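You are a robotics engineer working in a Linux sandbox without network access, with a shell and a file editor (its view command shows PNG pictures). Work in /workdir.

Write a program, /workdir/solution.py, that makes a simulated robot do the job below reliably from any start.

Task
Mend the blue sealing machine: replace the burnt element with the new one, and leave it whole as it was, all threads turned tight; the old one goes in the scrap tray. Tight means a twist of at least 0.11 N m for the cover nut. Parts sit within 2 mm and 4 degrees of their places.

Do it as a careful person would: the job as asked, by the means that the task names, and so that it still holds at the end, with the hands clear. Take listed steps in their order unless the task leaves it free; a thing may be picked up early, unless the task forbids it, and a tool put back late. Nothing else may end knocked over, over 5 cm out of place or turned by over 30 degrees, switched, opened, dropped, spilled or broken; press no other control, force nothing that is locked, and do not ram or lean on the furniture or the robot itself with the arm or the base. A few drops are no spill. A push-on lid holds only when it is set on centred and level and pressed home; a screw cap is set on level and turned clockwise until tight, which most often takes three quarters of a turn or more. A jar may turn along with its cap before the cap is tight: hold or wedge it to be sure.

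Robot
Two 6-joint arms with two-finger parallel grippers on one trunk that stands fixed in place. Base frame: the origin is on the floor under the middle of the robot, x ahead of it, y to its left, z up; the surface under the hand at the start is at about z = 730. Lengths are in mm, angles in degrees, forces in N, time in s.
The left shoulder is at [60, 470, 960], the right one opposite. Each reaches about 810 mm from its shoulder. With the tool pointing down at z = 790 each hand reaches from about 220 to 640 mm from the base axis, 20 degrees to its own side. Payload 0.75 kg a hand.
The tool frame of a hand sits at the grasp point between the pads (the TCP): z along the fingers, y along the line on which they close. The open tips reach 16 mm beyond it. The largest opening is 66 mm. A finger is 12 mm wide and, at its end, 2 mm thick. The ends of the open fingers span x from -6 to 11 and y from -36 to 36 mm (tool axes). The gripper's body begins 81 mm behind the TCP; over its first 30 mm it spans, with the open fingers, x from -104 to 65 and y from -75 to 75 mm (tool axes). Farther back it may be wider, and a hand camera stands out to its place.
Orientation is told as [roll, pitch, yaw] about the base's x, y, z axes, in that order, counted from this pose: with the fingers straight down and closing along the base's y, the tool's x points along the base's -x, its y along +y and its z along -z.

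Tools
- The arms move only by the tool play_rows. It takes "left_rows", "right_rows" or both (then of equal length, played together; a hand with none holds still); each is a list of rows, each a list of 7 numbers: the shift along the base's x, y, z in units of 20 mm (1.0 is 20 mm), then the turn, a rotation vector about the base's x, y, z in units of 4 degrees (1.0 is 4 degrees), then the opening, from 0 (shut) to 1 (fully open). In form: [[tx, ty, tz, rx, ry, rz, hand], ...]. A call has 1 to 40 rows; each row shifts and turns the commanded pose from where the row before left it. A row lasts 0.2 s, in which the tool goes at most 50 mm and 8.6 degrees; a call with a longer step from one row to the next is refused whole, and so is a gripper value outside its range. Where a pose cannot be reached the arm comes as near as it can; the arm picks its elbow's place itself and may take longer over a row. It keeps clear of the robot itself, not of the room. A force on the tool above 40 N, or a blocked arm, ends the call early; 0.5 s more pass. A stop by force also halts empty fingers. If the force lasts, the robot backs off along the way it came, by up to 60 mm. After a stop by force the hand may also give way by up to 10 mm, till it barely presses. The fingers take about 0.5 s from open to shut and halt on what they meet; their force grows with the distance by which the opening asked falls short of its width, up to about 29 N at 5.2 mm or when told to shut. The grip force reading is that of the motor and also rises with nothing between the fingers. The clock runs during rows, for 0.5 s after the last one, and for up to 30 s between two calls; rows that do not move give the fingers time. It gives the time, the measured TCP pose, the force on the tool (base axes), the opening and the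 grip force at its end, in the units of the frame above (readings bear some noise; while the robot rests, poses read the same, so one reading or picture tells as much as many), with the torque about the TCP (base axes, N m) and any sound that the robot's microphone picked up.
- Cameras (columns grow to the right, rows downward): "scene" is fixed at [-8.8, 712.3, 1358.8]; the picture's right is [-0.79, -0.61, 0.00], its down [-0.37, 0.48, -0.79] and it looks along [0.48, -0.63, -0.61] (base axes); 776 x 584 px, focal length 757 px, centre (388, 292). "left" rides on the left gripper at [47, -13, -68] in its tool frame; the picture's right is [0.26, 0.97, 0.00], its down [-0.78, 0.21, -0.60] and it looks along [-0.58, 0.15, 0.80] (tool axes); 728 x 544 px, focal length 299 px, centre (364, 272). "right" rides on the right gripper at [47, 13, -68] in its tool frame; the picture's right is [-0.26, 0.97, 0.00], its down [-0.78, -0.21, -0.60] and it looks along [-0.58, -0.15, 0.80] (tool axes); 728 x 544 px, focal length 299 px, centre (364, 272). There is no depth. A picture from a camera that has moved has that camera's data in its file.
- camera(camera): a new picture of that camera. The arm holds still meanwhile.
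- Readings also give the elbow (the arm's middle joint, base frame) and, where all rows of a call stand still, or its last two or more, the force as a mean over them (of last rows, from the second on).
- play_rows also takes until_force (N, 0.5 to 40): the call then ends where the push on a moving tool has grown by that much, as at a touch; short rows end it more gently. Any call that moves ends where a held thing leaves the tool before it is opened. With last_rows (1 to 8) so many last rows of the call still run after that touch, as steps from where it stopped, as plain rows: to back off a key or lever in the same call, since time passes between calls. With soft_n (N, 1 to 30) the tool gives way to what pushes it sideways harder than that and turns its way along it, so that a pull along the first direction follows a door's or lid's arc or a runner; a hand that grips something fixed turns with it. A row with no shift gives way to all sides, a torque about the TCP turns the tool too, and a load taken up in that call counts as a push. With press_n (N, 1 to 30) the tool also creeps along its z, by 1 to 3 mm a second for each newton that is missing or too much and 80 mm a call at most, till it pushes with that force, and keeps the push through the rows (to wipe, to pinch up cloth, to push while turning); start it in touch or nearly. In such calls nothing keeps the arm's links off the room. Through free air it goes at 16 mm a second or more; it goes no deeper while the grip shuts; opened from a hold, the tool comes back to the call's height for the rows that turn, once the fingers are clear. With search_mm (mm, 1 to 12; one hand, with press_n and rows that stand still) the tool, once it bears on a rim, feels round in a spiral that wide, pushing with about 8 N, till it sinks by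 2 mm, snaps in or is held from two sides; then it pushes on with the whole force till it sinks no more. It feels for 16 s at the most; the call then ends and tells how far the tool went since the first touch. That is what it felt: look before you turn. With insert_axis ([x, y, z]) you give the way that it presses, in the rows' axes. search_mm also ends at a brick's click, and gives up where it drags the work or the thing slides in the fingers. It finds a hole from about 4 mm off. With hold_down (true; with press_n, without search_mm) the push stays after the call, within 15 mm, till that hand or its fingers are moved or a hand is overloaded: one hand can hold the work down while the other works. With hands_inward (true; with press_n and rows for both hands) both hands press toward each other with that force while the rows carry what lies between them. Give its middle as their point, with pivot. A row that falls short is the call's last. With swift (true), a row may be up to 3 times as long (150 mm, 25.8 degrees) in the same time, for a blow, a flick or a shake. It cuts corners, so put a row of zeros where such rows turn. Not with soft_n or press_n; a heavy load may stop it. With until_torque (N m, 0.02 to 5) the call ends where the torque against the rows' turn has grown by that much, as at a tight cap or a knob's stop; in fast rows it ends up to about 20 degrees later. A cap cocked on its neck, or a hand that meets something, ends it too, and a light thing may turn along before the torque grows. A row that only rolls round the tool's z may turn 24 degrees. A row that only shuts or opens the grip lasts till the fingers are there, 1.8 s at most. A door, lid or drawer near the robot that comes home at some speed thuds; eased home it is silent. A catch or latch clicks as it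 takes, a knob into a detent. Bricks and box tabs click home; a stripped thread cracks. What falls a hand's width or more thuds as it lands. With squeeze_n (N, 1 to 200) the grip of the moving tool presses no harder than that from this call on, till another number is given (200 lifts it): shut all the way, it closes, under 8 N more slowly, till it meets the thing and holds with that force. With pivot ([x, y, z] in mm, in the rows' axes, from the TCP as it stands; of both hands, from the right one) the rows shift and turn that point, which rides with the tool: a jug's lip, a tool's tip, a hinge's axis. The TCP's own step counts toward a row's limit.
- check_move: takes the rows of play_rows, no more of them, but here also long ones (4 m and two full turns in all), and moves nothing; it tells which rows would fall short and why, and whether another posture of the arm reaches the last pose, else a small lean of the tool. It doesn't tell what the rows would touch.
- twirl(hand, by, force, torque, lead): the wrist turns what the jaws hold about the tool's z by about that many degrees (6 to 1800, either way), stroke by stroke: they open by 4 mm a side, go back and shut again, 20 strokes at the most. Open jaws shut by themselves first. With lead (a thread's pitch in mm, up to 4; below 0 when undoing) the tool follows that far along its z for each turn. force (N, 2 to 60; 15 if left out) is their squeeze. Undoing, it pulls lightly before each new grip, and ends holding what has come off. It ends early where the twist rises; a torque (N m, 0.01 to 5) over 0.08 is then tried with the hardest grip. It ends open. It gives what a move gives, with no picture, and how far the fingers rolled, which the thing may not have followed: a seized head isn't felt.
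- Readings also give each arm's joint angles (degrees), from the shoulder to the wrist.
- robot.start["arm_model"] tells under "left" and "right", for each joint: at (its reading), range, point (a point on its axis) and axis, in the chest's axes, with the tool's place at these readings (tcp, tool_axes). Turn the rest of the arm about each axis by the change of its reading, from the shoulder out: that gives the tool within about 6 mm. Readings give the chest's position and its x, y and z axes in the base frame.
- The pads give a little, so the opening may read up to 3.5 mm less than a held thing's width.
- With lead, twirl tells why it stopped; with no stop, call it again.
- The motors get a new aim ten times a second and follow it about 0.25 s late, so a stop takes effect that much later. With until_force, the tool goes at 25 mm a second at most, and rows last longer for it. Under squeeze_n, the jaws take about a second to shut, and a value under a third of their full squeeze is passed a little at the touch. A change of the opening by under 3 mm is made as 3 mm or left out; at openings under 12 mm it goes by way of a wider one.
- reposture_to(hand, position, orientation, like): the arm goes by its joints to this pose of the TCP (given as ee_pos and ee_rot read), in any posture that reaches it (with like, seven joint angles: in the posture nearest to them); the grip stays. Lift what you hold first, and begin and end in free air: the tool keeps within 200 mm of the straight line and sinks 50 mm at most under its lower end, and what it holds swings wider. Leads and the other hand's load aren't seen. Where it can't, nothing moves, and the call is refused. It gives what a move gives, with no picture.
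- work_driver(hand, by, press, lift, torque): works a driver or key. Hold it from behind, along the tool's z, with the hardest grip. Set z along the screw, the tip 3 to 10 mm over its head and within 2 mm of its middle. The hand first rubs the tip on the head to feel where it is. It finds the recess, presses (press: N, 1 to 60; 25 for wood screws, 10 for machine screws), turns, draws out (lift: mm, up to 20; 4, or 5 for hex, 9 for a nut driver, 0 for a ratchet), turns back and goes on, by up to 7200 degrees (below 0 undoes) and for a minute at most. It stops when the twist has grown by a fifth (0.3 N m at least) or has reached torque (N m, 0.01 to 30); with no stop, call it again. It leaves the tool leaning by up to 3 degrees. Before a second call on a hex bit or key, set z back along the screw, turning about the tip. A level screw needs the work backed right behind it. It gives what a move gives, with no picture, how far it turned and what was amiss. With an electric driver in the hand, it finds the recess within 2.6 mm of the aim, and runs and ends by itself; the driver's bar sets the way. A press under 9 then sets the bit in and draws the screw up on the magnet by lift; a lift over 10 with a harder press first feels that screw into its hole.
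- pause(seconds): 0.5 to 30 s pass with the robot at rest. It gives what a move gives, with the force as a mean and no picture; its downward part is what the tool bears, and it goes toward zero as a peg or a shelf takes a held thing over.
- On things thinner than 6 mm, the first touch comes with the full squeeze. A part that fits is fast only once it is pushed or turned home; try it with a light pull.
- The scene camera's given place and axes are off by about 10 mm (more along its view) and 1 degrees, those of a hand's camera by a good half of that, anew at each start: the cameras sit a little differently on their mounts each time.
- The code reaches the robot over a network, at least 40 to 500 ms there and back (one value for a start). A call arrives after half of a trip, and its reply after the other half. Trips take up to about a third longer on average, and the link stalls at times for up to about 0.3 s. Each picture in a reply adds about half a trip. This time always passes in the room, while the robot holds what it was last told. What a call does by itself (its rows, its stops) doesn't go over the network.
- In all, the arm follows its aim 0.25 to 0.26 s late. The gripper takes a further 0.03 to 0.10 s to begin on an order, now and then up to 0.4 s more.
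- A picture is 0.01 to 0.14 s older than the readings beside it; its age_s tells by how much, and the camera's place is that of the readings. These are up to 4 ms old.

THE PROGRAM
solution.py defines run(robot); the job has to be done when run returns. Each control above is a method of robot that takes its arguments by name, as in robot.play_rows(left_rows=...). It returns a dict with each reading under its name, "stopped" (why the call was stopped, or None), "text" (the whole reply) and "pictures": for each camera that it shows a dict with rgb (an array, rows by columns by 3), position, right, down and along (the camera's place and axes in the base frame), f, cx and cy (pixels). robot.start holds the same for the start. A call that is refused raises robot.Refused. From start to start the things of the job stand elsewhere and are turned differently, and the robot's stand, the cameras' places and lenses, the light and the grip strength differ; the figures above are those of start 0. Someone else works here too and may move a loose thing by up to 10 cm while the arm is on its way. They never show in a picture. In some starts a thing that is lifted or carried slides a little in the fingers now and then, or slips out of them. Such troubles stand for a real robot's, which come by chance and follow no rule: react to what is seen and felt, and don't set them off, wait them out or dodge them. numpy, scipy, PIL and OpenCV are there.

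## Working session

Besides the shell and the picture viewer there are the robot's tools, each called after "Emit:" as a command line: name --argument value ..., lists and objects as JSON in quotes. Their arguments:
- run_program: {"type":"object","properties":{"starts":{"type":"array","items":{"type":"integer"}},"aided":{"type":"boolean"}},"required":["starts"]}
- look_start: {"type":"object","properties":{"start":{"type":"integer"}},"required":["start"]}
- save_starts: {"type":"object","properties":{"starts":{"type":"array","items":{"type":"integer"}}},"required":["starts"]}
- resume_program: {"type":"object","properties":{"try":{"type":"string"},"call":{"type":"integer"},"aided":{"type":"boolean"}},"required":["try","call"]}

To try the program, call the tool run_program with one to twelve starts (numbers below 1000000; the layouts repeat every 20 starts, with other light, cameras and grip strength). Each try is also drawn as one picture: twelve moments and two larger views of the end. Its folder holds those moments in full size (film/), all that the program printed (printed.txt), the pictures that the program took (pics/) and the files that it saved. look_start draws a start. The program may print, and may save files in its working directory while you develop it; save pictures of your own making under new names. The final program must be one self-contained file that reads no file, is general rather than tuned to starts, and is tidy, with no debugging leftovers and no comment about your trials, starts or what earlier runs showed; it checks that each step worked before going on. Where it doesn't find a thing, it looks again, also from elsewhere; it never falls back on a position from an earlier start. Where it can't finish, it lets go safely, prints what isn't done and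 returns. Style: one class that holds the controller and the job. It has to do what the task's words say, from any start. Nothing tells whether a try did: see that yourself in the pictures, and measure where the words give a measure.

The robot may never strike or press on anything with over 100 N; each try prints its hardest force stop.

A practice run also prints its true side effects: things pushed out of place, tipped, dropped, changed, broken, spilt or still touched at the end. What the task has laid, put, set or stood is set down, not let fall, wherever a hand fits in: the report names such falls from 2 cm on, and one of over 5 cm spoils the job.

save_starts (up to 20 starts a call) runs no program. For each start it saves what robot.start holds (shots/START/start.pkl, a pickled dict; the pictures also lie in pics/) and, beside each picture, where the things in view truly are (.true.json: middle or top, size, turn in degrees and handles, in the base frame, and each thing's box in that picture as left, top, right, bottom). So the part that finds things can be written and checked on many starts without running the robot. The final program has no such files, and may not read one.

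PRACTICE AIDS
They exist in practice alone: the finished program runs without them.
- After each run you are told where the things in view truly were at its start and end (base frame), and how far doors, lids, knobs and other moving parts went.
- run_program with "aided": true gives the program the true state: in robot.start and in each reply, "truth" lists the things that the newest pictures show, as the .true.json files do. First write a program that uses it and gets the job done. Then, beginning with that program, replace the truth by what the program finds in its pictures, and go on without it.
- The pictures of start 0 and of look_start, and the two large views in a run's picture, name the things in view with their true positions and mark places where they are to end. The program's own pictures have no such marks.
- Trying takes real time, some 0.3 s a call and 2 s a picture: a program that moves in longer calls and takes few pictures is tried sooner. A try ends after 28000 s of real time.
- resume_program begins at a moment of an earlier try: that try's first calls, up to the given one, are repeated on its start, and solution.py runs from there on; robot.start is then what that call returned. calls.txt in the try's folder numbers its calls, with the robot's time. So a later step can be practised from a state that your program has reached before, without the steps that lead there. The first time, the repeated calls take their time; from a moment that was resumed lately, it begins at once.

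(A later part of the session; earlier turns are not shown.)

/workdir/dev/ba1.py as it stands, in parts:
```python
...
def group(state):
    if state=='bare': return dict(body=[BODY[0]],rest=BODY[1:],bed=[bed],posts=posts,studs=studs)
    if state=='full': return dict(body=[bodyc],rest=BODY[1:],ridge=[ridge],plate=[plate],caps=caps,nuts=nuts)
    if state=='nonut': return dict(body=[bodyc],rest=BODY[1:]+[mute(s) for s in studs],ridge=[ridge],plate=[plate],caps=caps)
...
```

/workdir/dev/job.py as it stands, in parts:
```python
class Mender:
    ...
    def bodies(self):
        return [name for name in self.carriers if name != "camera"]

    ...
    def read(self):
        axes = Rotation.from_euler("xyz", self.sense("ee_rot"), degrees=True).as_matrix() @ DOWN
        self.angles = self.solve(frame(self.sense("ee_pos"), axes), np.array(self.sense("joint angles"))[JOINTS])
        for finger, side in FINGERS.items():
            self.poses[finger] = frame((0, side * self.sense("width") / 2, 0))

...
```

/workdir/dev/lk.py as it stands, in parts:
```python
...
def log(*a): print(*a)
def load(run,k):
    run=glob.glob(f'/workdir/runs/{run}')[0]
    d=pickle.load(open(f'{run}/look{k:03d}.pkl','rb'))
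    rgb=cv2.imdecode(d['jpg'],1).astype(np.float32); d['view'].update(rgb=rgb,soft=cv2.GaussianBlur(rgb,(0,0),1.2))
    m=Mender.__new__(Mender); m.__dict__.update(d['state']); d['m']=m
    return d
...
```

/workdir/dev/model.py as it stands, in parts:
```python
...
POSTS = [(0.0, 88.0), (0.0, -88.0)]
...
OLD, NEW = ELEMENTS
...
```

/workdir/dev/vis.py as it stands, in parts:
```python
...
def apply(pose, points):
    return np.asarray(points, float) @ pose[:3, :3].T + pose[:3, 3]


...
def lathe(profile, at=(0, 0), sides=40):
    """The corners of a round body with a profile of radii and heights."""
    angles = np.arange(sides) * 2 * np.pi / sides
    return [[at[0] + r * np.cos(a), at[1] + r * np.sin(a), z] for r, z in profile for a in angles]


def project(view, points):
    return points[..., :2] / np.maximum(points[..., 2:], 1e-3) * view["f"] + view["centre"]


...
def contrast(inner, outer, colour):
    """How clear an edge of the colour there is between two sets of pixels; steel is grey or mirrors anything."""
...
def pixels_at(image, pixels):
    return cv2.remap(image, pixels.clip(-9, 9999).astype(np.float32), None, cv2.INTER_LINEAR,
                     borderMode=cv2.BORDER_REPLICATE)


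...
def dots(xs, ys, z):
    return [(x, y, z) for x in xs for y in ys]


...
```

```bash
cd /workdir; for r in $(grep -l "held thing left" runs/0{35,41,42,46,56,63}_*/log.txt); do echo "$r: $(grep -E 'MISHAP.*(held thing|slipped|stopped in row)' $r | sed -E "s/^== MISHAP (\w+) \('([^']*)',\).*hand\): (.{0,22}).*/\1 \2 \3/" | cut -c1-60 | tr '\n' ';') $(grep -A1 'held thing left the tool; the commanded pose is now the measured one$' $r | grep -oE 'p=\[[^]]*\]|g=[0-9.]+' | tr '\n' ' ')"; done; grep -vE "^      \." runs/063_start304/log.txt | awk '/checkpoint fit_cover/{f=1} f{print} /checkpoint tighten_nut1/{exit}' | cut -c1-170 | head -40
```

```text
runs/035_start43/log.txt:  p=[-19.45  46.93  88.67] g=0.8 
runs/035_start46/log.txt:  p=[-23.68  39.34  87.04] g=21.6 
runs/035_start49/log.txt: tighten nut 2 the force on the tool ;tighten nut 2 the force on the tool ;tighten nut 2 the force on the tool ; p=[-23.84  39.3   88.27] g=23.5 
runs/041_start55/log.txt: == MISHAP park ('cover',) RuntimeError('a part slipped out o; p=[-0.21  0.92 91.25] g=25.6 
runs/042_start107/log.txt: park cover the held thing left th; p=[ -7.35  -0.3  150.37] g=26.1 
runs/042_start64/log.txt: fit cover the held thing left th; p=[ -6.3  240.69 141.67] g=26.0 
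runs/046_start108/log.txt: park cover the held thing left th; p=[-110.21 -369.53  148.94] g=25.9 
runs/046_start128/log.txt: fit cover the held thing left th; p=[-104.24 -381.03  138.85] g=25.7 
runs/046_start69/log.txt: fit cover the held thing left th; p=[ -7.39 240.39 112.31] g=24.5 
runs/046_start71/log.txt:  p=[ 41.79 -38.59  90.23] g=0.0 
runs/056_start203/log.txt:  p=[-9.27 62.21 90.  ] g=25.7 
runs/056_start204/log.txt: == MISHAP recover () RuntimeError('a move was stopped in row; p=[ -8.99 238.53  41.98] g=22.3 
runs/056_start205/log.txt: fit cover the held thing left th; p=[-10.1  241.06 144.09] g=21.9 
runs/056_start208/log.txt: park cover the held thing left th; p=[-109.36 -235.23  153.64] g=26.1 
runs/063_start301/log.txt: park cover the held thing left th; p=[ -0.18   2.65 147.63] g=26.0 
runs/063_start302/log.txt: fit new element the held thing left th; p=[-93.56 135.5  142.04] g=16.8 
runs/063_start304/log.txt:  p=[-17.46  47.09  89.01] g=0.0 
== checkpoint fit_cover 470 1029.1
look 108 [472] board:0.87/201[ 0.18 -0.32 -0.04] sealer:0.86/156[ 0.   -0.62  0.06] cover:1.00/60[-0.05 -0.05  0.19] nut 1:0.90/45[1.03 0.16 0.01]
look 109 [474] board:0.15/107[ 0.21 -0.09  0.  ] sealer:0.45/36[ 0.31 -0.    0.35] cover:0.45/36[0.02 0.   0.03] nut 1:0.00/71[0. 0. 0.]
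== MISHAP tighten ('nut 1',) RuntimeError('the nut 1 is not where it was') approach <- pick <- fetch <- tighten <- wrapped
   truth 
== checkpoint mishap1 474 1036.9
look 110 [478] board:0.66/199[-0.06 -0.3  -0.03] sealer:0.86/154[-0.21 -0.56  0.06] cover:1.00/61[-0.08 -0.06  0.2 ] nut 1:0.01/45[1.08 0.16 0.  ]
spot 111 [478] nut 1 in board of 2 0.39 [-30.17  54.47  55.79] yaw 0.0 tilt 0.0
spot 112 [480] nut 1 in board of 2 0.26 [20.46 54.68 64.72] yaw 0.0 tilt 0.0
spot 113 [482] nut 1 in board of 2 1.00 [-160.08   28.93   -0.39] yaw -0.0 tilt 0.0
look 114 [484] board:0.73/142[-0.35 -0.3  -0.13] sealer:0.97/107[ 1.32 -0.39 -0.  ] cover:0.98/48[-0.34  0.06  0.16] nut 1:0.00/35[0.02 0.01 0.  ]
spot 115 [484] nut 1 in board of 2 0.89 [-162.03   29.14    1.16] yaw 0.0 tilt 0.0
look 116 [484] board:0.95/153[-0.19 -0.32 -0.05] sealer:0.97/107[ 1.06 -0.5  -0.02] cover:0.98/48[-0.39  0.07  0.15] nut 1:0.89/46[0.36 0.02 0.04]
look 117 [487] board:0.97/69[0.14 0.02 0.04] sealer:0.00/0[0. 0. 0.] cover:0.00/0[0. 0. 0.] nut 1:0.97/69[0.74 0.62 0.01]
look 118 [491] board:0.96/72[-0.08 -0.   -0.01] sealer:0.00/0[0. 0. 0.] cover:0.00/0[0. 0. 0.] nut 1:0.96/72[-0.17 -0.26 -0.01]
look 119 [494] board:0.97/75[0.04 0.01 0.  ] sealer:0.00/0[0. 0. 0.] cover:0.00/0[0. 0. 0.] nut 1:0.97/75[-0.28  0.14  0.  ]
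look 120 [499] board:0.94/53[ 0.36 -0.09  0.02] sealer:0.94/53[ 0.24 -0.37  0.43] cover:0.95/12[-0.01  0.17  0.01]
look 121 [502] board:0.00/0[-0. -0.  0.] sealer:0.00/0[0. 0. 0.] cover:0.00/0[0. 0. 0.] nut 1:0.84/54[-0.84  0.03  1.02]
look 122 [512] board:0.96/148[ 0.71 -0.17  0.04] sealer:0.99/103[-0.43 -0.45 -0.2 ] cover:1.00/62[-0.35 -0.09  0.09] nut 1:0.88/45[-0.58  0.85 -0.01]
look 123 [514] board:0.62/115[ 0.55 -0.03  0.1 ] sealer:0.09/45[-0.45  0.01  0.12] cover:0.09/45[-0.03 -0.    0.01] nut 1:0.95/71[0.8  0.27 0.06]
look 124 [516] board:0.99/74[0.58 0.03 0.04] sealer:0.00/0[0. 0. 0.] cover:0.00/0[0. 0. 0.] nut 1:0.99/74[-0.05  0.15  0.04]
look 125 [519] board:0.86/77[0.48 0.01 0.03] sealer:0.00/0[0. 0. 0.] cover:0.00/0[0. 0. 0.] nut 1:0.86/77[0.67 0.06 0.03]
look 126 [523] board:0.84/118[ 0.07 -0.47 -0.06] sealer:0.84/118[-1.09 -0.21 -0.69] cover:0.99/56[ 0.15 -0.71  0.22] nut 1:0.94/60[0.99 0.07 0.28]
look 127 [530] board:0.86/171[ 0.48 -0.3  -0.05] sealer:0.86/171[-0.7  -0.47 -0.07] cover:1.00/51[-0.02  0.82  0.02] nut 1:0.91/77[-0.23  0.26]
   rise 6.26 [] []
look 128 [538] board:0.86/176[ 0.44 -0.21 -0.05] sealer:0.86/176[-0.16 -0.25 -0.06] cover:1.00/54[0.05 0.2  0.08] nut 1:0.88/76[-0.09 -0.87]
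   rise 5.39 [] []
look 129 [546] board:0.83/180[ 0.73 -0.24 -0.14] sealer:0.83/180[ 0.02 -0.15 -0.  ] cover:1.00/56[0.1  0.13 0.1 ] nut 1:0.81/76[ 0.01 -0.8 ]
   rise 4.59 [] []
look 130 [556] board:0.84/172[ 0.85 -0.17 -0.1 ] sealer:0.84/172[-0.16  0.21 -0.15] cover:1.00/51[0.16 0.08 0.04] nut 1:0.85/76[ 0.01 -0.77]
   rise 3.82 [] []
look 131 [564] board:0.82/173[ 0.89 -0.23 -0.05] sealer:0.82/173[-0.3   0.07  0.02] cover:1.00/51[0.02 0.08 0.02] nut 1:0.81/76[-0.05 -0.9 ]
   rise 2.92 [] []
   [570] stopped in row 18 (left hand): the held thing left the tool; the commanded pose is now the measured one
look 132 [575] board:0.93/350[ 0.01 -0.26 -0.05] sealer:0.93/350[-1.73  2.48  1.85] cover:1.00/107[-0.43 -1.19 -0.34] nut 1:0.90/71[-0.77 -0.62]
   rise 2.31 [] []
look 133 [589] board:0.80/165[ 0.57 -0.37 -0.12] sealer:0.80/165[-1.   -1.45 -0.32] cover:1.00/44[ 0.4   1.07 -0.04] nut 1:0.78/77[-0.28 -0.98]
   rise 1.33 [] []
   wrench -80 False [ 1.85 -0.73 22.47]
   wrench -80 False [ 2.03 -0.91 22.07]
```

```bash
cd /workdir; cat > /tmp/t42.py <<'EOF'
exec(open('/workdir/dev/lk.py').read().split("if __name__")[0])
import re
for run in sorted(glob.glob('/workdir/runs/063_*')+glob.glob('/workdir/runs/056_*')+glob.glob('/workdir/runs/046_*')+glob.glob('/workdir/runs/04[12]_*')):
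    t=open(run+'/log.txt').read()
    m=re.search(r'== checkpoint scrap_oldelement(.*?)(== checkpoint fit_newelement|$)',t,re.S)
    if not m: continue
    out=[]
    for l in m.group(1).split('\n'):
        if l.startswith('look') and 'new element' in l:
            d=load(run.split('/')[-1],int(l.split()[1])); M=d['m']
            if M.carriers.get(NEW)=='sealer': continue
            P=dict(zip(M.bodies(),d['placed']))[NEW]
            ring,plain=(pixels_at(d['view']['soft'],project(d['view'],apply(P,p))[None])[0] for p in (lathe([(4.4,4)],POSTS[0],12),lathe([(8.3,4)],POSTS[0],4)))
            ring,plain=(pixels_at(d['view']['soft'],project(d['view'],apply(P,p))[None])[0] for p in (lathe([(4.4,4)],POSTS[0],12),dots((-5,5),(81,95),4)))
            out.append(('H' if M.carriers[NEW]=='tool' else '')+'%.2f'%contrast(np.median(plain,0),np.median(ring,0),'pale'))
    print(run[-12:],*out)
EOF
python3 /tmp/t42.py
```

```text
/041_start51 0.72 1.72 1.95 2.19 H1.46
/041_start52 0.85 1.84 2.01 2.18 H1.50
/041_start53 0.67 1.66 1.96 2.16 H1.80
/041_start54 0.66 1.70 1.96 2.12 H1.80
/041_start55 0.55 1.69 1.84 2.05 H2.05
/041_start56 0.78 1.51 1.84 1.98 H1.72
/041_start57 0.34 1.59 1.65 1.66 H1.45
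/041_start59 0.85 0.99 0.79 0.79 H-0.18
/041_start68 0.82 1.20 1.16 1.13 H0.45
/041_start70 1.18 0.72 0.65 0.68 H-0.50 H-0.47
042_start107 1.05 0.84 0.77 0.79 H-0.19
042_start118 1.05 0.87 0.84 0.78 H-0.05
/042_start61 0.46 1.59 1.73 1.93 H1.48
/042_start62 0.72 1.56 1.74 2.04 H1.85
/042_start63 0.64 1.54 1.76 2.19 H1.85
/042_start64 0.55 1.57 1.77 1.96 H1.81
/042_start65 0.83 1.62 1.75 1.92 H1.86 H2.07
/042_start87 1.03 0.60 0.69 0.58 H-0.27
/042_start88 0.01 0.25 0.20 0.00 0.20 0.00 0.20 -0.43 0.06 0.00 -0.46 -0.43 -0.45 0.11 0.15 0.45 -0.47 -0.44 -0.61 -0.06 0.02 0.02 0.24 -0.03 0.48 -0.11 0.66 0.01 -0.01 0.03 -0.01 0.41 -0.13 0.80 -0.16
/042_start90 0.57 1.17 1.04 1.07 H-0.03
/042_start98 0.86 0.93 0.98 1.04 H-0.26
/042_start99 0.01 -0.02 0.00 0.00 0.03 0.00 1.11 0.73 0.40 0.58 0.35 0.00 0.75 0.35 0.42 -0.47 -0.45 -0.51 -0.41 -0.53 0.05 -0.48 -0.48 0.00 -0.51 -0.50 0.27 0.03 -0.49 -0.48 0.00 -0.43 -0.53 0.14 1.27 0.62 0.39 0.25 0.35 0.00 0.45
046_start108 0.73 1.12 1.09 1.09 H0.18
046_start110 1.14 0.84 0.75 0.75 H-0.40
046_start119 1.06 1.00 0.89 0.87 H-0.07
046_start127 1.04 1.26 1.18 1.21 H0.33
046_start128 1.03 0.80 0.85 0.86 H-0.23
046_start138 1.32 0.51 0.49 0.41 H-0.39
/046_start66 0.87 1.73 1.93 2.14 H1.49
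/046_start69 0.78 1.70 1.84 2.35 H1.83
/046_start71 0.73 1.65 1.96 2.24 H1.59
/046_start72 0.41 1.73 1.89 2.06 H1.97
/046_start81 0.45 1.61 1.77 1.95 H1.47
/046_start84 1.06 2.01 2.21 2.74 H1.55
056_start200 0.46 0.18 0.19 0.49 H1.84
056_start201 0.72 1.69 2.17 2.47 H2.06
056_start202 0.40 1.82 1.93 2.02 H1.94
056_start203 0.91 1.68 2.11 2.12 H0.99
056_start204 0.69 1.78 1.85 1.90 H1.46
056_start205 0.67 1.60 1.89 2.06 H1.56
056_start206 0.73 1.53 1.80 2.07 H1.35
056_start207 1.08 0.64 0.64 0.66 H-0.24
056_start208 1.18 0.90 0.88 0.96 H0.26
056_start209 0.88 1.50 2.03 2.19 H1.40
056_start210 0.78 1.28 1.24 1.17 H0.47
056_start211 1.04 1.70 2.05 2.38 H1.37
063_start300 0.75 1.69 2.00 2.10 H1.95
063_start301 0.88 1.55 1.80 2.46 H2.54
063_start302 0.98 1.71 2.09 2.62 0.08 0.06 -0.02 0.00 0.03 H0.09 0.23 0.23 0.12 0.24 0.08 H0.02 0.17 0.22 0.21 0.30 0.08 H0.00 0.21 0.17 0.17 0.26 0.09 H-0.01 0.19 0.20 0.23 0.24 0.12 H0.06 0.23
063_start303 0.76 1.64 1.97 2.31 H1.67
063_start304 0.84 2.03 1.90 2.14 H1.34
063_start312 0.71 1.74 1.85 2.00 H1.60
063_start313 0.80 1.86 2.06 2.30 H1.87
063_start314 0.58 1.66 1.93 2.07 H1.63
063_start315 0.77 1.67 2.13 2.27 H1.39
063_start316 0.71 1.75 1.92 2.21 H1.65
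063_start317 0.57 1.74 1.89 1.97 H1.69
063_start319 1.14 0.85 0.73 0.83 H0.19
```

```bash
cd /workdir; ls; ls dev; wc -l dev/*.py
```

```text
__pycache__
dev
pics
runs
shots
solution.py
start0
ba.py
ba1.py
base0.py
build.sh
crop.py
debug.py
drop.txt
final.sh
fingerfit.py
job.py
kin.py
lk.py
m0.py
m1.py
m2.py
m3.py
m4.py
m5.py
m6.py
m7.py
m8.py
m9.py
mfinal.py
model.py
mont.py
old
summ.py
tools.py
vis.py
zoom.py
    15 dev/ba.py
    39 dev/ba1.py
    21 dev/base0.py
     9 dev/crop.py
   151 dev/debug.py
    63 dev/fingerfit.py
   950 dev/job.py
    23 dev/kin.py
    37 dev/lk.py
     4 dev/m0.py
    18 dev/m1.py
     3 dev/m2.py
    27 dev/m3.py
    23 dev/m4.py
    38 dev/m5.py
    22 dev/m6.py
    41 dev/m7.py
    24 dev/m8.py
    33 dev/m9.py
     4 dev/mfinal.py
   153 dev/model.py
     9 dev/mont.py
    21 dev/summ.py
    65 dev/tools.py
   365 dev/vis.py
    27 dev/zoom.py
  2185 total
```

```bash
cd /workdir; cat dev/job.py
```

```text
class Mender:
    """Replaces the sealer's element with one arm, guided by that arm's hand camera.

    Poses form a tree: each body has a pose in its carrier, which is the board, the sealer or the tool.
    A lost part has no carrier; its pose tells where on the board it was last.
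    """

    def __init__(self, robot):
        self.robot = robot
        self.now = dict(robot.start)
        self.hand = None
        self.opening = 66.0
        self.replies = ""
        self.todo = list(STEPS)
        self.rooms = {}
        self.source = None
        self.absent = set()
        self.tried = []
        self.offsets = np.zeros(6)
        self.gains = np.ones(3, np.float32)
        self.level = np.eye(4)
        self.poses = {"board": np.eye(4), "sealer": np.eye(4)}
        self.carriers = {"sealer": "board", "camera": "tool", **dict.fromkeys(FINGERS, "tool")}
        for name in (*NUTS, *CAPS, "cover", OLD):
            self.poses[name], self.carriers[name] = HOMES[name], "sealer"

    # ---- where things are ----

    def layout(self, steps=None):
        """The poses of the tool and of all bodies in the board's frame, each after its trial step."""
        steps = steps or {}
        local = {name: pose @ nudge(steps[name]) if name in steps else pose for name, pose in self.poses.items()}
        tool = self.forward(self.angles + self.offsets + steps.get("joints", 0))[0]
        placed = {"board": np.eye(4), "tool": inverse(local["board"]) @ tool}
        for name, carrier in self.carriers.items():
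            placed[name] = placed[carrier] @ local[name]
        return placed

    def where(self, name):
        return self.layout()[name]

    def attach(self, name, carrier, pose=None):
        pose = self.where(name) if pose is None else pose
        self.poses[name], self.carriers[name] = inverse(self.where(carrier)) @ pose, carrier

    def lose(self, name):
        self.poses[name] = self.where(name)
        del self.carriers[name]

    def bodies(self):
        return [name for name in self.carriers if name != "camera"]

    def holding(self):
        return next((name for name in HOMES if self.carriers.get(name) == "tool"), None)

    def over(self, point, yaw=0.0):
        """The tool pointing down at a point of the sealer's frame."""
        return self.where("sealer") @ upright(point, yaw)

    def off_home(self, name):
        """How far a part is from its place on the sealer."""
        return (inverse(self.where("sealer")) @ self.where(name))[:3, 3] - HOMES[name][:3, 3]

    def lies(self, name):
        """Whether a part lies flat on the bare board."""
        return abs(self.where(name)[2, 3]) < 3 and tilt_of(self.where(name)) < 3

    def standing(self, but):
        """The solid shapes on the board with their poses, but for those of one body."""
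        layout = self.layout()
        return [(shape, layout[name]) for name in self.bodies() if name != but and self.carriers[name] != "tool"
                for shape in SHAPES[kind(name)] if shape["hides"]]

    def ground(self, places, but=None, margin=0.0):
        """The height of what stands on the board at places, or within a margin of them."""
        heights = np.zeros(places.shape[:-1])
        for shape, pose in self.standing(but):
            axes = turn((0, 0, yaw_of(pose)))
            corners, turned = apply(pose, shape["corners"]) @ axes, places[..., :2] @ axes[:2, :2]
            within = (turned > corners.min(0)[:2] - margin) & (turned < corners.max(0)[:2] + margin)
            heights = np.maximum(heights, within.all(-1) * corners[:, 2].max())
        return heights

    def clearance(self, pose, name):
        """The least distance between other things and the hand when it comes to a pose to grip a part."""
        points = apply(pose, hand_points(GRIPS[kind(name)][2]))
        return min((apply(inverse(place), points) @ shape["planes"][:, :3].T + shape["planes"][:, 3]).max(1).min()
                   for shape, place in self.standing(name))

    def safe_height(self, route):
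        """The least height of the tool at which the hand and its load pass over everything along a route."""
        held = self.holding()
        points = np.vstack([hand_points(66)[::3], hand_points(20)[::3]])
        if held:
            points = np.vstack([points, apply(self.poses[held], rim(*half_size(held), 0))])
        poses = [between(a, b, share) for a, b in zip(route, route[1:]) for share in np.linspace(0, 1, 25)]
        places = np.array([apply(raised(pose, -pose[2, 3]), points) for pose in poses])
        return max((self.ground(places, margin=15) - places[..., 2]).max() + 15, TRAVEL_Z)

    # ---- the arm ----

    def use_hand(self, hand):
        """Makes this the working arm, with its own model and camera."""
        self.hand, self.spin = hand, 1 if hand == "left" else -1
        model = self.robot.start["arm_model"][hand]
        chest = np.array(self.robot.start["chest position"])
        self.rest = np.array(model["at"])[JOINTS]
        self.ranges = np.array(model["range"])[JOINTS]
        self.pivots = np.array(model["point"])[JOINTS] + chest
        self.axes = unit(np.array(model["axis"])[JOINTS])
        self.home = frame(model["tcp"] + chest, Rotation.from_matrix(np.array(model["tool_axes"]).T).as_matrix())
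        mount = Rotation.from_euler("ZYX", (90 - 14.85 * self.spin, 0, -36.62), degrees=True)
        self.poses["camera"] = frame((47.5, -12.5 * self.spin, -68), mount.as_matrix())
        self.read()
        self.aim, self.lag = self.angles + SAG, STILL

    def forward(self, angles):
        """The tool's pose in the base frame at these joint angles, and the joints' axes and pivots."""
        pose, axes, pivots = np.eye(4), [], []
        for axis, pivot, rotation in zip(self.axes, self.pivots, turn(self.axes * (angles - self.rest)[:, None])):
            axes.append(pose[:3, :3] @ axis)
            pivots.append(apply(pose, pivot))
            pose = pose @ frame(pivot - rotation @ pivot, rotation)
        return pose @ self.home, np.array(axes), np.array(pivots)

    def jacobian(self, angles):
        pose, axes, pivots = self.forward(angles)
        return np.vstack([np.radians(np.cross(axes, pose[:3, 3] - pivots).T), axes.T])

    def solve(self, pose, angles):
        for _ in range(60):
            change = np.linalg.solve(self.jacobian(angles), gap(self.forward(angles)[0], pose))
            angles = angles + change * min(1, 15 / max(np.abs(change).max(), 1e-9))
            if np.abs(change).max() < 1e-4:
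                return angles
        raise RuntimeError("a pose is out of reach")

    def angles_for(self, pose, near):
        """The joint readings at which the tool truly has this pose on the board."""
        angles = self.solve(self.poses["board"] @ pose, near + self.offsets) - self.offsets
        return angles - WRIST * 360 * np.round(angles[5] / 360)

    def reachable(self, pose):
        """Whether the arm can take a pose with its joints off their stops."""
        try:
            angles = self.angles_for(pose, self.angles * (1 - WRIST))
        except RuntimeError:
            return False
        return bool((abs(angles - self.ranges.mean(1)) < np.ptp(self.ranges, axis=1) / 2 - SPARE).all())

    def radius(self, places):
        """Level distance of places on the board from the shoulder."""
        return np.linalg.norm(places[..., :2] - apply(inverse(self.poses["board"]), self.pivots[0])[:2], axis=-1)

    def within_reach(self, pose):
        shoulder = apply(inverse(self.poses["board"]), self.pivots[0])
        radius = self.radius(pose[:3, 3])
        return frame((pose[:3, 3] - shoulder) * (1, 1, 0) * (np.clip(radius, *REACH) / radius - 1)) @ pose

    def sense(self, reading):
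        return self.now[f"{self.hand}_{reading}"]

    def read(self):
        axes = Rotation.from_euler("xyz", self.sense("ee_rot"), degrees=True).as_matrix() @ DOWN
        self.angles = self.solve(frame(self.sense("ee_pos"), axes), np.array(self.sense("joint angles"))[JOINTS])
        for finger, side in FINGERS.items():
            self.poses[finger] = frame((0, side * self.sense("width") / 2, 0))

    def steer(self, aims, rest=2, **options):
        """Commands these joint angles, a row each; tells why the robot stopped, if it did."""
        steps = []
        for last, aim in zip([self.aim, *aims], aims):
            step = gap(self.forward(last)[0], self.forward(aim)[0])
            widest = 23 if np.array_equal(last[:5], aim[:5]) else 8.2
            count = int(max(np.linalg.norm(step[:3]) / 48, np.linalg.norm(step[3:]) / widest)) + 1
            steps += [step / count] * count
        rows = [[*(step / (20, 20, 20, 4, 4, 4)).tolist(), self.opening / 66] for step in steps + [STILL] * rest]
        bias, self.aim = self.aim - self.angles - self.lag, [self.aim, *aims][-1]
        for first in range(0, len(rows), 40):
            self.now.update(self.robot.play_rows(**{self.hand + "_rows": rows[first:first + 40]}, **options))
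            self.replies += self.now["text"]
            self.read()
            if self.now["stopped"]:
                self.aim, bias = self.angles, SAG
                break
        self.lag = np.clip(self.aim - self.angles - bias, -FRICTION, FRICTION)
        return self.now["stopped"]

    def follow(self, path, **options):
        """Drives the joints along a path, leading each one by its dead band."""
        bias, lag, aims = self.aim - self.angles - self.lag, self.lag, []
        for last, angles in zip([self.angles, *path], path):
            change = angles - last
            lag = lag + (np.sign(change) * FRICTION - lag) * np.minimum(np.abs(change) / 0.06, 1)
            aims.append(angles + bias + lag)
        stopped = self.steer(aims, **options)
        if not stopped:
            self.lag = np.clip(lag + path[-1] - self.angles, -FRICTION, FRICTION)
        return stopped

    def path_through(self, poses, pace):
        """Joint angles for straight moves of the tool through poses, at most about pace mm a row."""
        path, start = [self.angles], self.where("tool")
        for pose in poses:
            first = end = path[-1]
            for share in (0.25, 0.5, 0.75, 1.0):
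                end = self.angles_for(between(start, pose, share), end)
            if abs(end[5]) > 172:
                end[5] = np.sign(end[5]) * 172
            step = gap(start, pose)
            swing = abs(end[0] - first[0]) + abs(end[5] - first[5]) + np.linalg.norm(step[3:5])
            count = int(np.ceil(1.4 * max(np.linalg.norm(step[:3]) / pace, swing / 6.5, 0.1)))
            for t in np.arange(1, count + 1) / count:
                share = t - np.sin(2 * np.pi * t) / (4 * np.pi)
                angles = self.angles_for(between(start, pose, share), path[-1])
                path.append(np.r_[angles[:5], first[5] + share * (end[5] - first[5])])
            start = pose
        return path[1:]

    def move(self, *poses, pace=25.0):
        """A move through free air."""
        stopped = self.follow(self.path_through(poses, pace))
        self.aim = self.angles + SAG + np.clip(self.aim - self.angles - SAG, -FRICTION - 0.2, FRICTION + 0.2)
        if stopped:
            raise RuntimeError(f"a move was {stopped}")
        if self.sense("contact_force")[2] > 12:
            raise RuntimeError("something is in the way")
        if np.linalg.norm(gap(self.where("tool"), poses[-1])[:3]) > 30:
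            raise RuntimeError("a move fell short")

    def reach(self, pose, pace=3.0, **options):
        """A move that may meet something: the soft joints then press by what is left of the way."""
        return self.follow(self.path_through([pose], pace), **options)

    def press(self, force, aside=(0, 0)):
        """Leads the joints so that the tool pushes down, and aside, with about these forces; 0 lets it rest."""
        push = self.poses["board"][:3, :3] @ (*aside, -force)
        lead = push @ self.jacobian(self.angles)[:3] * np.degrees(1) ** 2 / 1000 / STIFFNESS
        self.steer([self.angles + SAG + lead])
        self.lag = np.clip(self.aim - self.angles - SAG, -FRICTION, FRICTION)

    def roll(self, by, pace=22.0, **options):
        """Turns the wrist alone; above 0 is anticlockwise from above."""
        count = int(np.ceil(abs(by) / pace))
        return self.steer([self.aim + WRIST * self.spin * by * (k + 1) / count for k in range(count)], **options)

    def settle(self, pose, within=(1, 1, 1), tries=4):
        """Moves again and again until the tool is at a pose, to within so many mm along its own axes."""
        for _ in range(tries):
            miss = gap(np.eye(4), inverse(pose) @ self.where("tool"))
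            if (np.abs(miss) < (*within, 0.8, 0.8, 0.8)).all():
                return
            self.move(pose)

    def travel(self, pose, opening=None):
        """Goes up, across by the lowest clear route, and down to a pose."""
        start = self.where("tool")
        if np.linalg.norm(gap(start, pose) * (1, 1, 0, 1, 1, 1)) < 12 and opening is None:
            return self.move(pose)
        corners = [self.within_reach(frame((a[0, 3], b[1, 3], 0), between(start, pose, 0.5)[:3, :3]))
                   for a, b in ((start, pose), (pose, start))]
        route = min([[start, pose], *([start, corner, pose] for corner in corners)], key=self.safe_height)
        height = self.safe_height(route)
        route = [raised(stop, max(height - stop[2, 3], 0)) for stop in route]
        if opening is not None and opening != self.opening:
            if start[2, 3] < height - 15:
                self.move(route[0])
            self.opening = opening
        self.move(*route, pose)

    def grip(self, opening, squeeze=None):
        self.opening = opening
        self.steer([], rest=3, **({"squeeze_n": squeeze} if squeeze else {}))

    # ---- seeing ----

    def picture(self, camera=None):
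        camera = camera or self.hand
        picture = self.robot.camera(camera=camera)["pictures"][camera]
        axes = Rotation.from_matrix(np.array([picture[key] for key in ("right", "down", "along")]).T).as_matrix()
        rgb = picture["rgb"].astype(np.float32) * self.gains
        return {"rgb": rgb, "soft": cv2.GaussianBlur(rgb, (0, 0), 1.2), "pose": frame(picture["position"], axes),
                "f": picture["f"], "centre": np.array([picture["cx"], picture["cy"]]) - 0.5,
                "size": np.array(rgb.shape[1::-1])}

    def owner(self, name, doubts):
        """The doubted pose that a body's outline tells about, if any."""
        if name in doubts:
            return name
        if name in FINGERS:
            return "camera" if "camera" in doubts else None
        return "sealer" if self.carriers[name] == "sealer" and "sealer" in doubts else None

    def shapes(self, name, wanted):
        """A body's shapes; those whose outlines are not wanted, or are covered, only hide others."""
        mounted = {part for part, carrier in self.carriers.items() if carrier == "sealer"}
        if name != "sealer" and name not in mounted:
< truncated lines 300-608 >
... if self.leans_in_hand(name):
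            self.put(name)
            self.pick(name)

    def dropped(self):
        """Tells whether the held part has left the fingers; it is then lost."""
        name = self.holding()
        if name and self.sense("width") < GRIPS[kind(name)][1] - 4:
            self.lose(name)
            self.poses[name][2, 3] = self.ground(self.poses[name][:3, 3])
            return True
        return False

    def check_hold(self):
        if self.dropped():
            raise RuntimeError("a part slipped out of the fingers")

    def look_in_hand(self, name):
        """Sees how the held part sits in the fingers, also if it has slid or swung."""
        self.check_hold()
        view = self.picture()
        if not self.look(name, view=view):
            ways = (0,) if kind(name) in ROUND else (0, -12, 12, -24, 24)
            poses = [frame((slide, 0, TIP), turn((0, swing, 0))) @ frame((0, 0, -TIP)) @ self.poses[name]
                     for slide in ways for swing in ways]
            share, pose = self.best_fit(name, "tool", poses, SLIPPED[kind(name)], view)
            if share > 0.55:
                self.poses[name] = pose
                self.look(name, view=view)

    def carrying(self, name, pose):
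        """The tool pose that brings the held part to a pose."""
        return pose @ inverse(self.poses[name])

    def put(self, name, room=None):
        """Sets the held part down, in its own room unless told another."""
        room = self.room_for(name) if room is None else room
        self.travel(raised(self.carrying(name, room), 18))
        self.look_in_hand(name)
        tool = self.carrying(name, room)
        tool = raised(tool, max(room[2, 3] + TIP - tool[2, 3], 0))
        self.settle(raised(tool, 6), (2, 2, 1.5), tries=2)
        self.check_hold()
        self.reach(raised(tool, -2))
        if gap(tool, self.where("tool"))[2] > 8:
            raise RuntimeError(f"the {name} does not come down")
        self.release(name, "board", room)

    def release(self, name, carrier, pose):
        self.press(0)
        self.grip(GRIPS[kind(name)][2])
        self.attach(name, carrier, pose)
        self.move(raised(self.where("tool"), 22), pace=8)

    def seat_pose(self, name, height, shift=(0, 0)):
        """The tool pose that holds a part over its place on the sealer, its underside at a height."""
        yaw = -90 if name == CAPS[1] else 0
        return self.carrying(name, self.where("sealer") @ flat((*(HOMES[name][:2, 3] + shift), height), yaw))

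    def height(self, name):
        return self.off_home(name)[2] + HOMES[name][2, 3]

    def lower(self, name, shift):
        """A light touch on the pins, then nudges; tells whether they slipped into the held part's holes."""
        entry, seat = SEATS[kind(name)]
        self.settle(self.seat_pose(name, entry + 3, shift), (1.3, 1.3, 2.5), tries=3)
        self.reach(self.seat_pose(name, entry - 4, shift), pace=2)
        for _ in range(6):
            self.check_hold()
            entered = self.height(name) < entry - 3.2
            self.reach(self.seat_pose(name, seat - 1.5, self.off_home(name)[:2]) if entered else
                       self.seat_pose(name, self.height(name) - 1.2, shift), pace=2)
            push = self.sense("contact_force")[2]
            if entered and self.height(name) < seat + (4 if push > 13 else 2):
                return True
            if push > 17:
                break
        return False

    def insert(self, name):
        """Sets the held part on its pins, trying further and further round them."""
        entry = SEATS[kind(name)][0]
        self.travel(self.seat_pose(name, entry + 12))
        for attempt in range(10):
            self.look_in_hand(name)
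            if "sealer" in self.absent:
                raise RuntimeError("the sealer is not where it was")
            shift = apply(flat((0, 0, 0), 137.5 * attempt), (0.7 * np.sqrt(attempt), 0, 0))[:2]
            if self.lower(name, shift):
                return
            self.press(0)
            self.move(raised(self.where("tool"), entry + 9 - self.height(name)), pace=3)
        raise RuntimeError(f"the {name} does not go on")

    def swing_in(self):
        """Swings the pressed element to and fro, ever wider, so that an end that rides on its post drops over it."""
        self.press(8)
        self.steer([self.aim + WRIST * (1.2 + 0.8 * t) * np.sin(2 * np.pi * t) for t in np.linspace(0, 3, 76)])

    # ---- the nuts ----

    def rise(self, nut):
        return self.off_home(nut)[2]

    def on_stud(self, nut):
        return np.linalg.norm(self.off_home(nut)[:2]) < 3 and abs(self.rise(nut)) < THREAD + 4

    def nut_grasp(self, nut, yaw=0.0, deep=False):
        """The tool round a nut on its stud: clear of the cover's ridge, or deep with the nut amid the pads."""
        tips = PLATE + 8 if deep else max(RIDGE_TOP + 1.3, PLATE + self.rise(nut) + 7)
        return self.over((*HOMES[nut][:2, 3], tips + TIP), yaw) @ frame((-2.3 if deep else -1.0, 0, 0))

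    def off_axis(self, nut):
        return np.linalg.norm(gap(self.where("tool"), self.where(nut))[:2])

    def wrist_for(self, pose):
        return self.angles_for(pose, self.angles * (1 - WRIST))[5]

    def straddle(self, nut, pose):
        """Brings the open fingers round a nut: from above, unless they are there already."""
        swing = self.spin * (self.wrist_for(pose) - self.angles[5])
        if abs(swing) > 95:
            self.roll(swing)
        if self.off_axis(nut) > 3 and gap(pose, self.where("tool"))[2] > 8:
            self.settle(raised(pose, self.where(nut)[2, 3] + 21 + TIP - pose[2, 3]), (2, 1.5, 2))
        self.settle(pose, (1.1, 1.5, 1), tries=6)

    def let_nut_go(self, nut, opening):
        """Opens the fingers; if they have crept off the nut's axis, lifts them clear of it."""
        self.press(0)
        self.grip(opening)
        if self.off_axis(nut) > 4.5:
            self.move(raised(self.where("tool"), 18), pace=8)

    def see_nut(self, nut):
        """Looks at a nut between the open fingers, and so at how high it stands."""
        self.poses[nut] = raised(HOMES[nut], self.rise(nut))
        self.roll(self.spin * (self.wrist_for(self.nut_grasp(nut)) - self.angles[5]))
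        if self.look(nut, (0, 0.5, 1, 0, 0, 0)):
            return
        self.locate("sealer")
        self.travel(raised(self.nut_grasp(nut), 15), 30.0)
        if not self.look(nut, (0, 0.5, 3, 0, 0, 0)):
            self.lose(nut)
            raise RuntimeError(f"the {nut} is not on its stud")

    def stroke(self, nut, by, behind):
        """Spins a free nut, gripping lightly unless it is behind, and bearing against any creep of the sealer."""
        crept = (self.where(nut) - HOMES[nut])[:2, 3]
        yaw = -self.spin * self.wrist_for(self.nut_grasp(nut)) - by / 2
        self.straddle(nut, self.nut_grasp(nut, yaw))
        self.grip(0, 8 + 5 * float(np.clip(behind - 1, 0, 2)))
        self.press(5.5, -3 * crept / max(np.linalg.norm(crept), 6))
        self.roll(by)
        self.let_nut_go(nut, 30.0)
        self.see_nut(nut)

    def wrench(self, nut, by, pace, **options):
        """Turns a nut a little with the hardest grip; tells whether the torque stopped it."""
        self.straddle(nut, self.nut_grasp(nut, -by / 2, deep=True))
        self.grip(0, 200)
        if self.sense("width") < GRIPS["nut"][1] - 3.5:
            raise RuntimeError(f"the fingers missed the {nut}")
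        self.press(0)
        stopped = self.roll(by, pace, **options)
        self.let_nut_go(nut, 27.0)
        return "torque" in (stopped or "")

    def go_to_nut(self, nut):
        self.locate("sealer")
        self.travel(raised(self.nut_grasp(nut), 15), 30.0)
        self.see_nut(nut)

    def unscrew(self, nut):
        """Breaks a nut loose and spins it up till it stands free on the end of its thread."""
        self.attach(nut, "sealer")
        self.go_to_nut(nut)
        spun = self.rise(nut) - 0.6
        if spun < 1:
            self.wrench(nut, 70, 6)
            self.move(self.nut_grasp(nut))
            self.grip(30.0)
            spun = 0
        for _ in range(12):
            self.stroke(nut, STROKE, spun - self.rise(nut))
            spun += 0.9 * PITCH
            if spun > THREAD and self.rise(nut) > THREAD - 0.8 * (spun - THREAD):
                return
        raise RuntimeError(f"the {nut} does not come loose")

    def tighten(self, nut):
        """Spins a nut down to just above its seat, then turns it till the torque rises and the pads slip."""
        if self.on_stud(nut) and (self.carriers[nut] == "sealer" or self.rise(nut) < THREAD - 1.5):
            self.attach(nut, "sealer")
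            self.go_to_nut(nut)
            left = self.rise(nut) - 1
        else:
            self.fetch(nut)
            self.insert(nut)
            self.let_nut_go(nut, 30.0)
            self.attach(nut, "sealer", self.where("sealer") @ raised(HOMES[nut], THREAD))
            self.see_nut(nut)
            left = THREAD
        while (rise := max(left, self.rise(nut) - 2)) > 0.6:
            if left < -4:
                self.lose(nut)
                raise RuntimeError(f"the {nut} does not go down")
            by = min(STROKE, 360 * (rise - 0.3) / PITCH)
            self.stroke(nut, -by, self.rise(nut) - max(left, 1))
            left -= by / 360 * PITCH
        self.grip(27.0)
        if not any(self.wrench(nut, -80, 3, until_torque=TIGHT) for _ in range(20)):
            raise RuntimeError(f"the {nut} does not get tight")
        for _ in range(2):
            self.wrench(nut, -24, 1)
        self.move(raised(self.where("tool"), 20), pace=8)
        self.check_home(nut)

    # ---- the job ----

    def check_home(self, name):
        """Looks from above whether a part sits in its place."""
        self.attach(name, "sealer", self.where("sealer") @ HOMES[name])
        place = apply(self.where("sealer"), HOMES[name][:3, 3] * (0, 0.5, 0))
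        for yaw in (0, -45):
            view = self.view_from(place, TRAVEL_Z, yaw)
            if self.look(name, SEATED[kind(name)], view, 0.45 if kind(name) in ROUND else 0.75):
                if abs(self.off_home(name)[2]) < 2.5 and tilt_of(self.poses[name]) < 2:
                    return
        self.lose(name)
        raise RuntimeError(f"the {name} does not sit in its place")

    def survey(self, name):
        """Finds the new element, and notes the two blocks that bear it as things in the hand's way."""
        self.locate(name)
        if self.where(name)[2, 3] > 10:
            self.attach("blocks", "board", self.where(name))

    def park(self, name):
        """Takes a part off the sealer and sets it down on the board."""
        if not self.lies(name):
            if name in NUTS and self.on_stud(name):
                self.unscrew(name)
            self.room_for(name)
            self.pick(name)
            self.put(name)
            if not self.look(name):
                self.locate(name)
        if not self.lies(name):
            raise RuntimeError(f"the {name} does not lie on the board")

    def in_tray(self, name):
        """Looks whether a part lies in the tray, which is made its room."""
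        self.locate("tray")
        self.rooms[name] = self.where("tray") @ frame((0, 0, 4))
        if self.carriers[name] == "board":
            self.locate(name)
        ends = apply(inverse(self.where("tray")) @ self.where(name), dots((0,), (-98, 98), 0))
        return (np.abs(ends) < (36, 125, 9)).all()

    def scrap(self, name):
        if not self.in_tray(name):
            self.pick(name)
            self.in_tray(name)
            self.put(name)
            if not self.in_tray(name):
                raise RuntimeError(f"the {name} is not in the tray")

    def fit(self, name):
        """Takes a part up and sets it on its pins; a cap is pressed till it snaps."""
        if name == "cover" and self.lies(name):
            self.travel(self.over((0, 20, 135), -90), 66.0)
            if not self.look():
                self.locate("sealer")
        if name == NEW:
            self.rooms.setdefault(name, self.where(name))
        self.fetch(name)
        self.replies = ""
        self.insert(name)
        if name == NEW:
            self.swing_in()
        for force in (14, 20, 26) if name in CAPS else ():
            self.press(force)
            if "snap" in self.replies:
                break
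        self.release(name, "sealer", self.where("sealer") @ HOMES[name])
        self.check_home(name)
        if name in CAPS and self.replies.rfind("snap") <= self.replies.rfind("pop"):
            raise RuntimeError(f"the {name} did not snap on")

    def inspect(self, name):
        """A last look at the tray and at every outer part of the sealer."""
        self.scrap(OLD)
        self.locate(name)
        view = self.picture()
        for part in (*NUTS, *CAPS, "cover"):
            if not self.look(part, SEATED[kind(part)], view):
                self.check_home(part)

    def recover(self):
        """After a mishap: lifts the hand clear, sets down what it holds and finds what is lost."""
        if not self.hand:
            return
        self.dropped()
        held = self.holding()
        if held in self.rooms and np.linalg.norm(gap(self.where(held), self.rooms[held])[:3]) < 50:
            del self.rooms[held]
        self.press(0)
        if not self.holding() and self.opening == 0:
            self.grip(min(self.sense("width") + 8, 66))
        tool = self.where("tool")
        self.reach(raised(tool, max(TRAVEL_Z - tool[2, 3], 0)), pace=10)
        if not self.dropped() and self.holding():
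            self.put(self.holding())
        for name in HOMES:
            if name in self.poses and name not in self.carriers:
                self.locate(name)

    def attempt(self, action, *arguments):
        """Does something; gives what went wrong, if anything."""
        try:
            action(*arguments)
        except (RuntimeError, ValueError, LookupError, self.robot.Refused) as mishap:
            return str(mishap)
        return None

    def run(self):
        """Takes the steps in order; after a mishap it recovers and takes that step again."""
        mishaps = []
        while self.todo and len(mishaps) < 6:
            step, name = self.todo[0]
            mishap = (mishaps and self.attempt(self.recover)) or self.attempt(getattr(self, step), name)
            if mishap:
                mishaps.append(mishap)
            else:
                mishaps, self.todo = [], self.todo[1:]
        if self.todo:
            if self.attempt(self.recover) and self.holding():
                self.attempt(self.put, self.holding(), self.source)
            print(f"Stopped because {mishaps[-1]}. Not done:", "; ".join(" ".join(step) for step in self.todo))
        else:
            self.attempt(self.travel, self.over((-20, 0, 240)))
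            print("The sealer is mended.")
```

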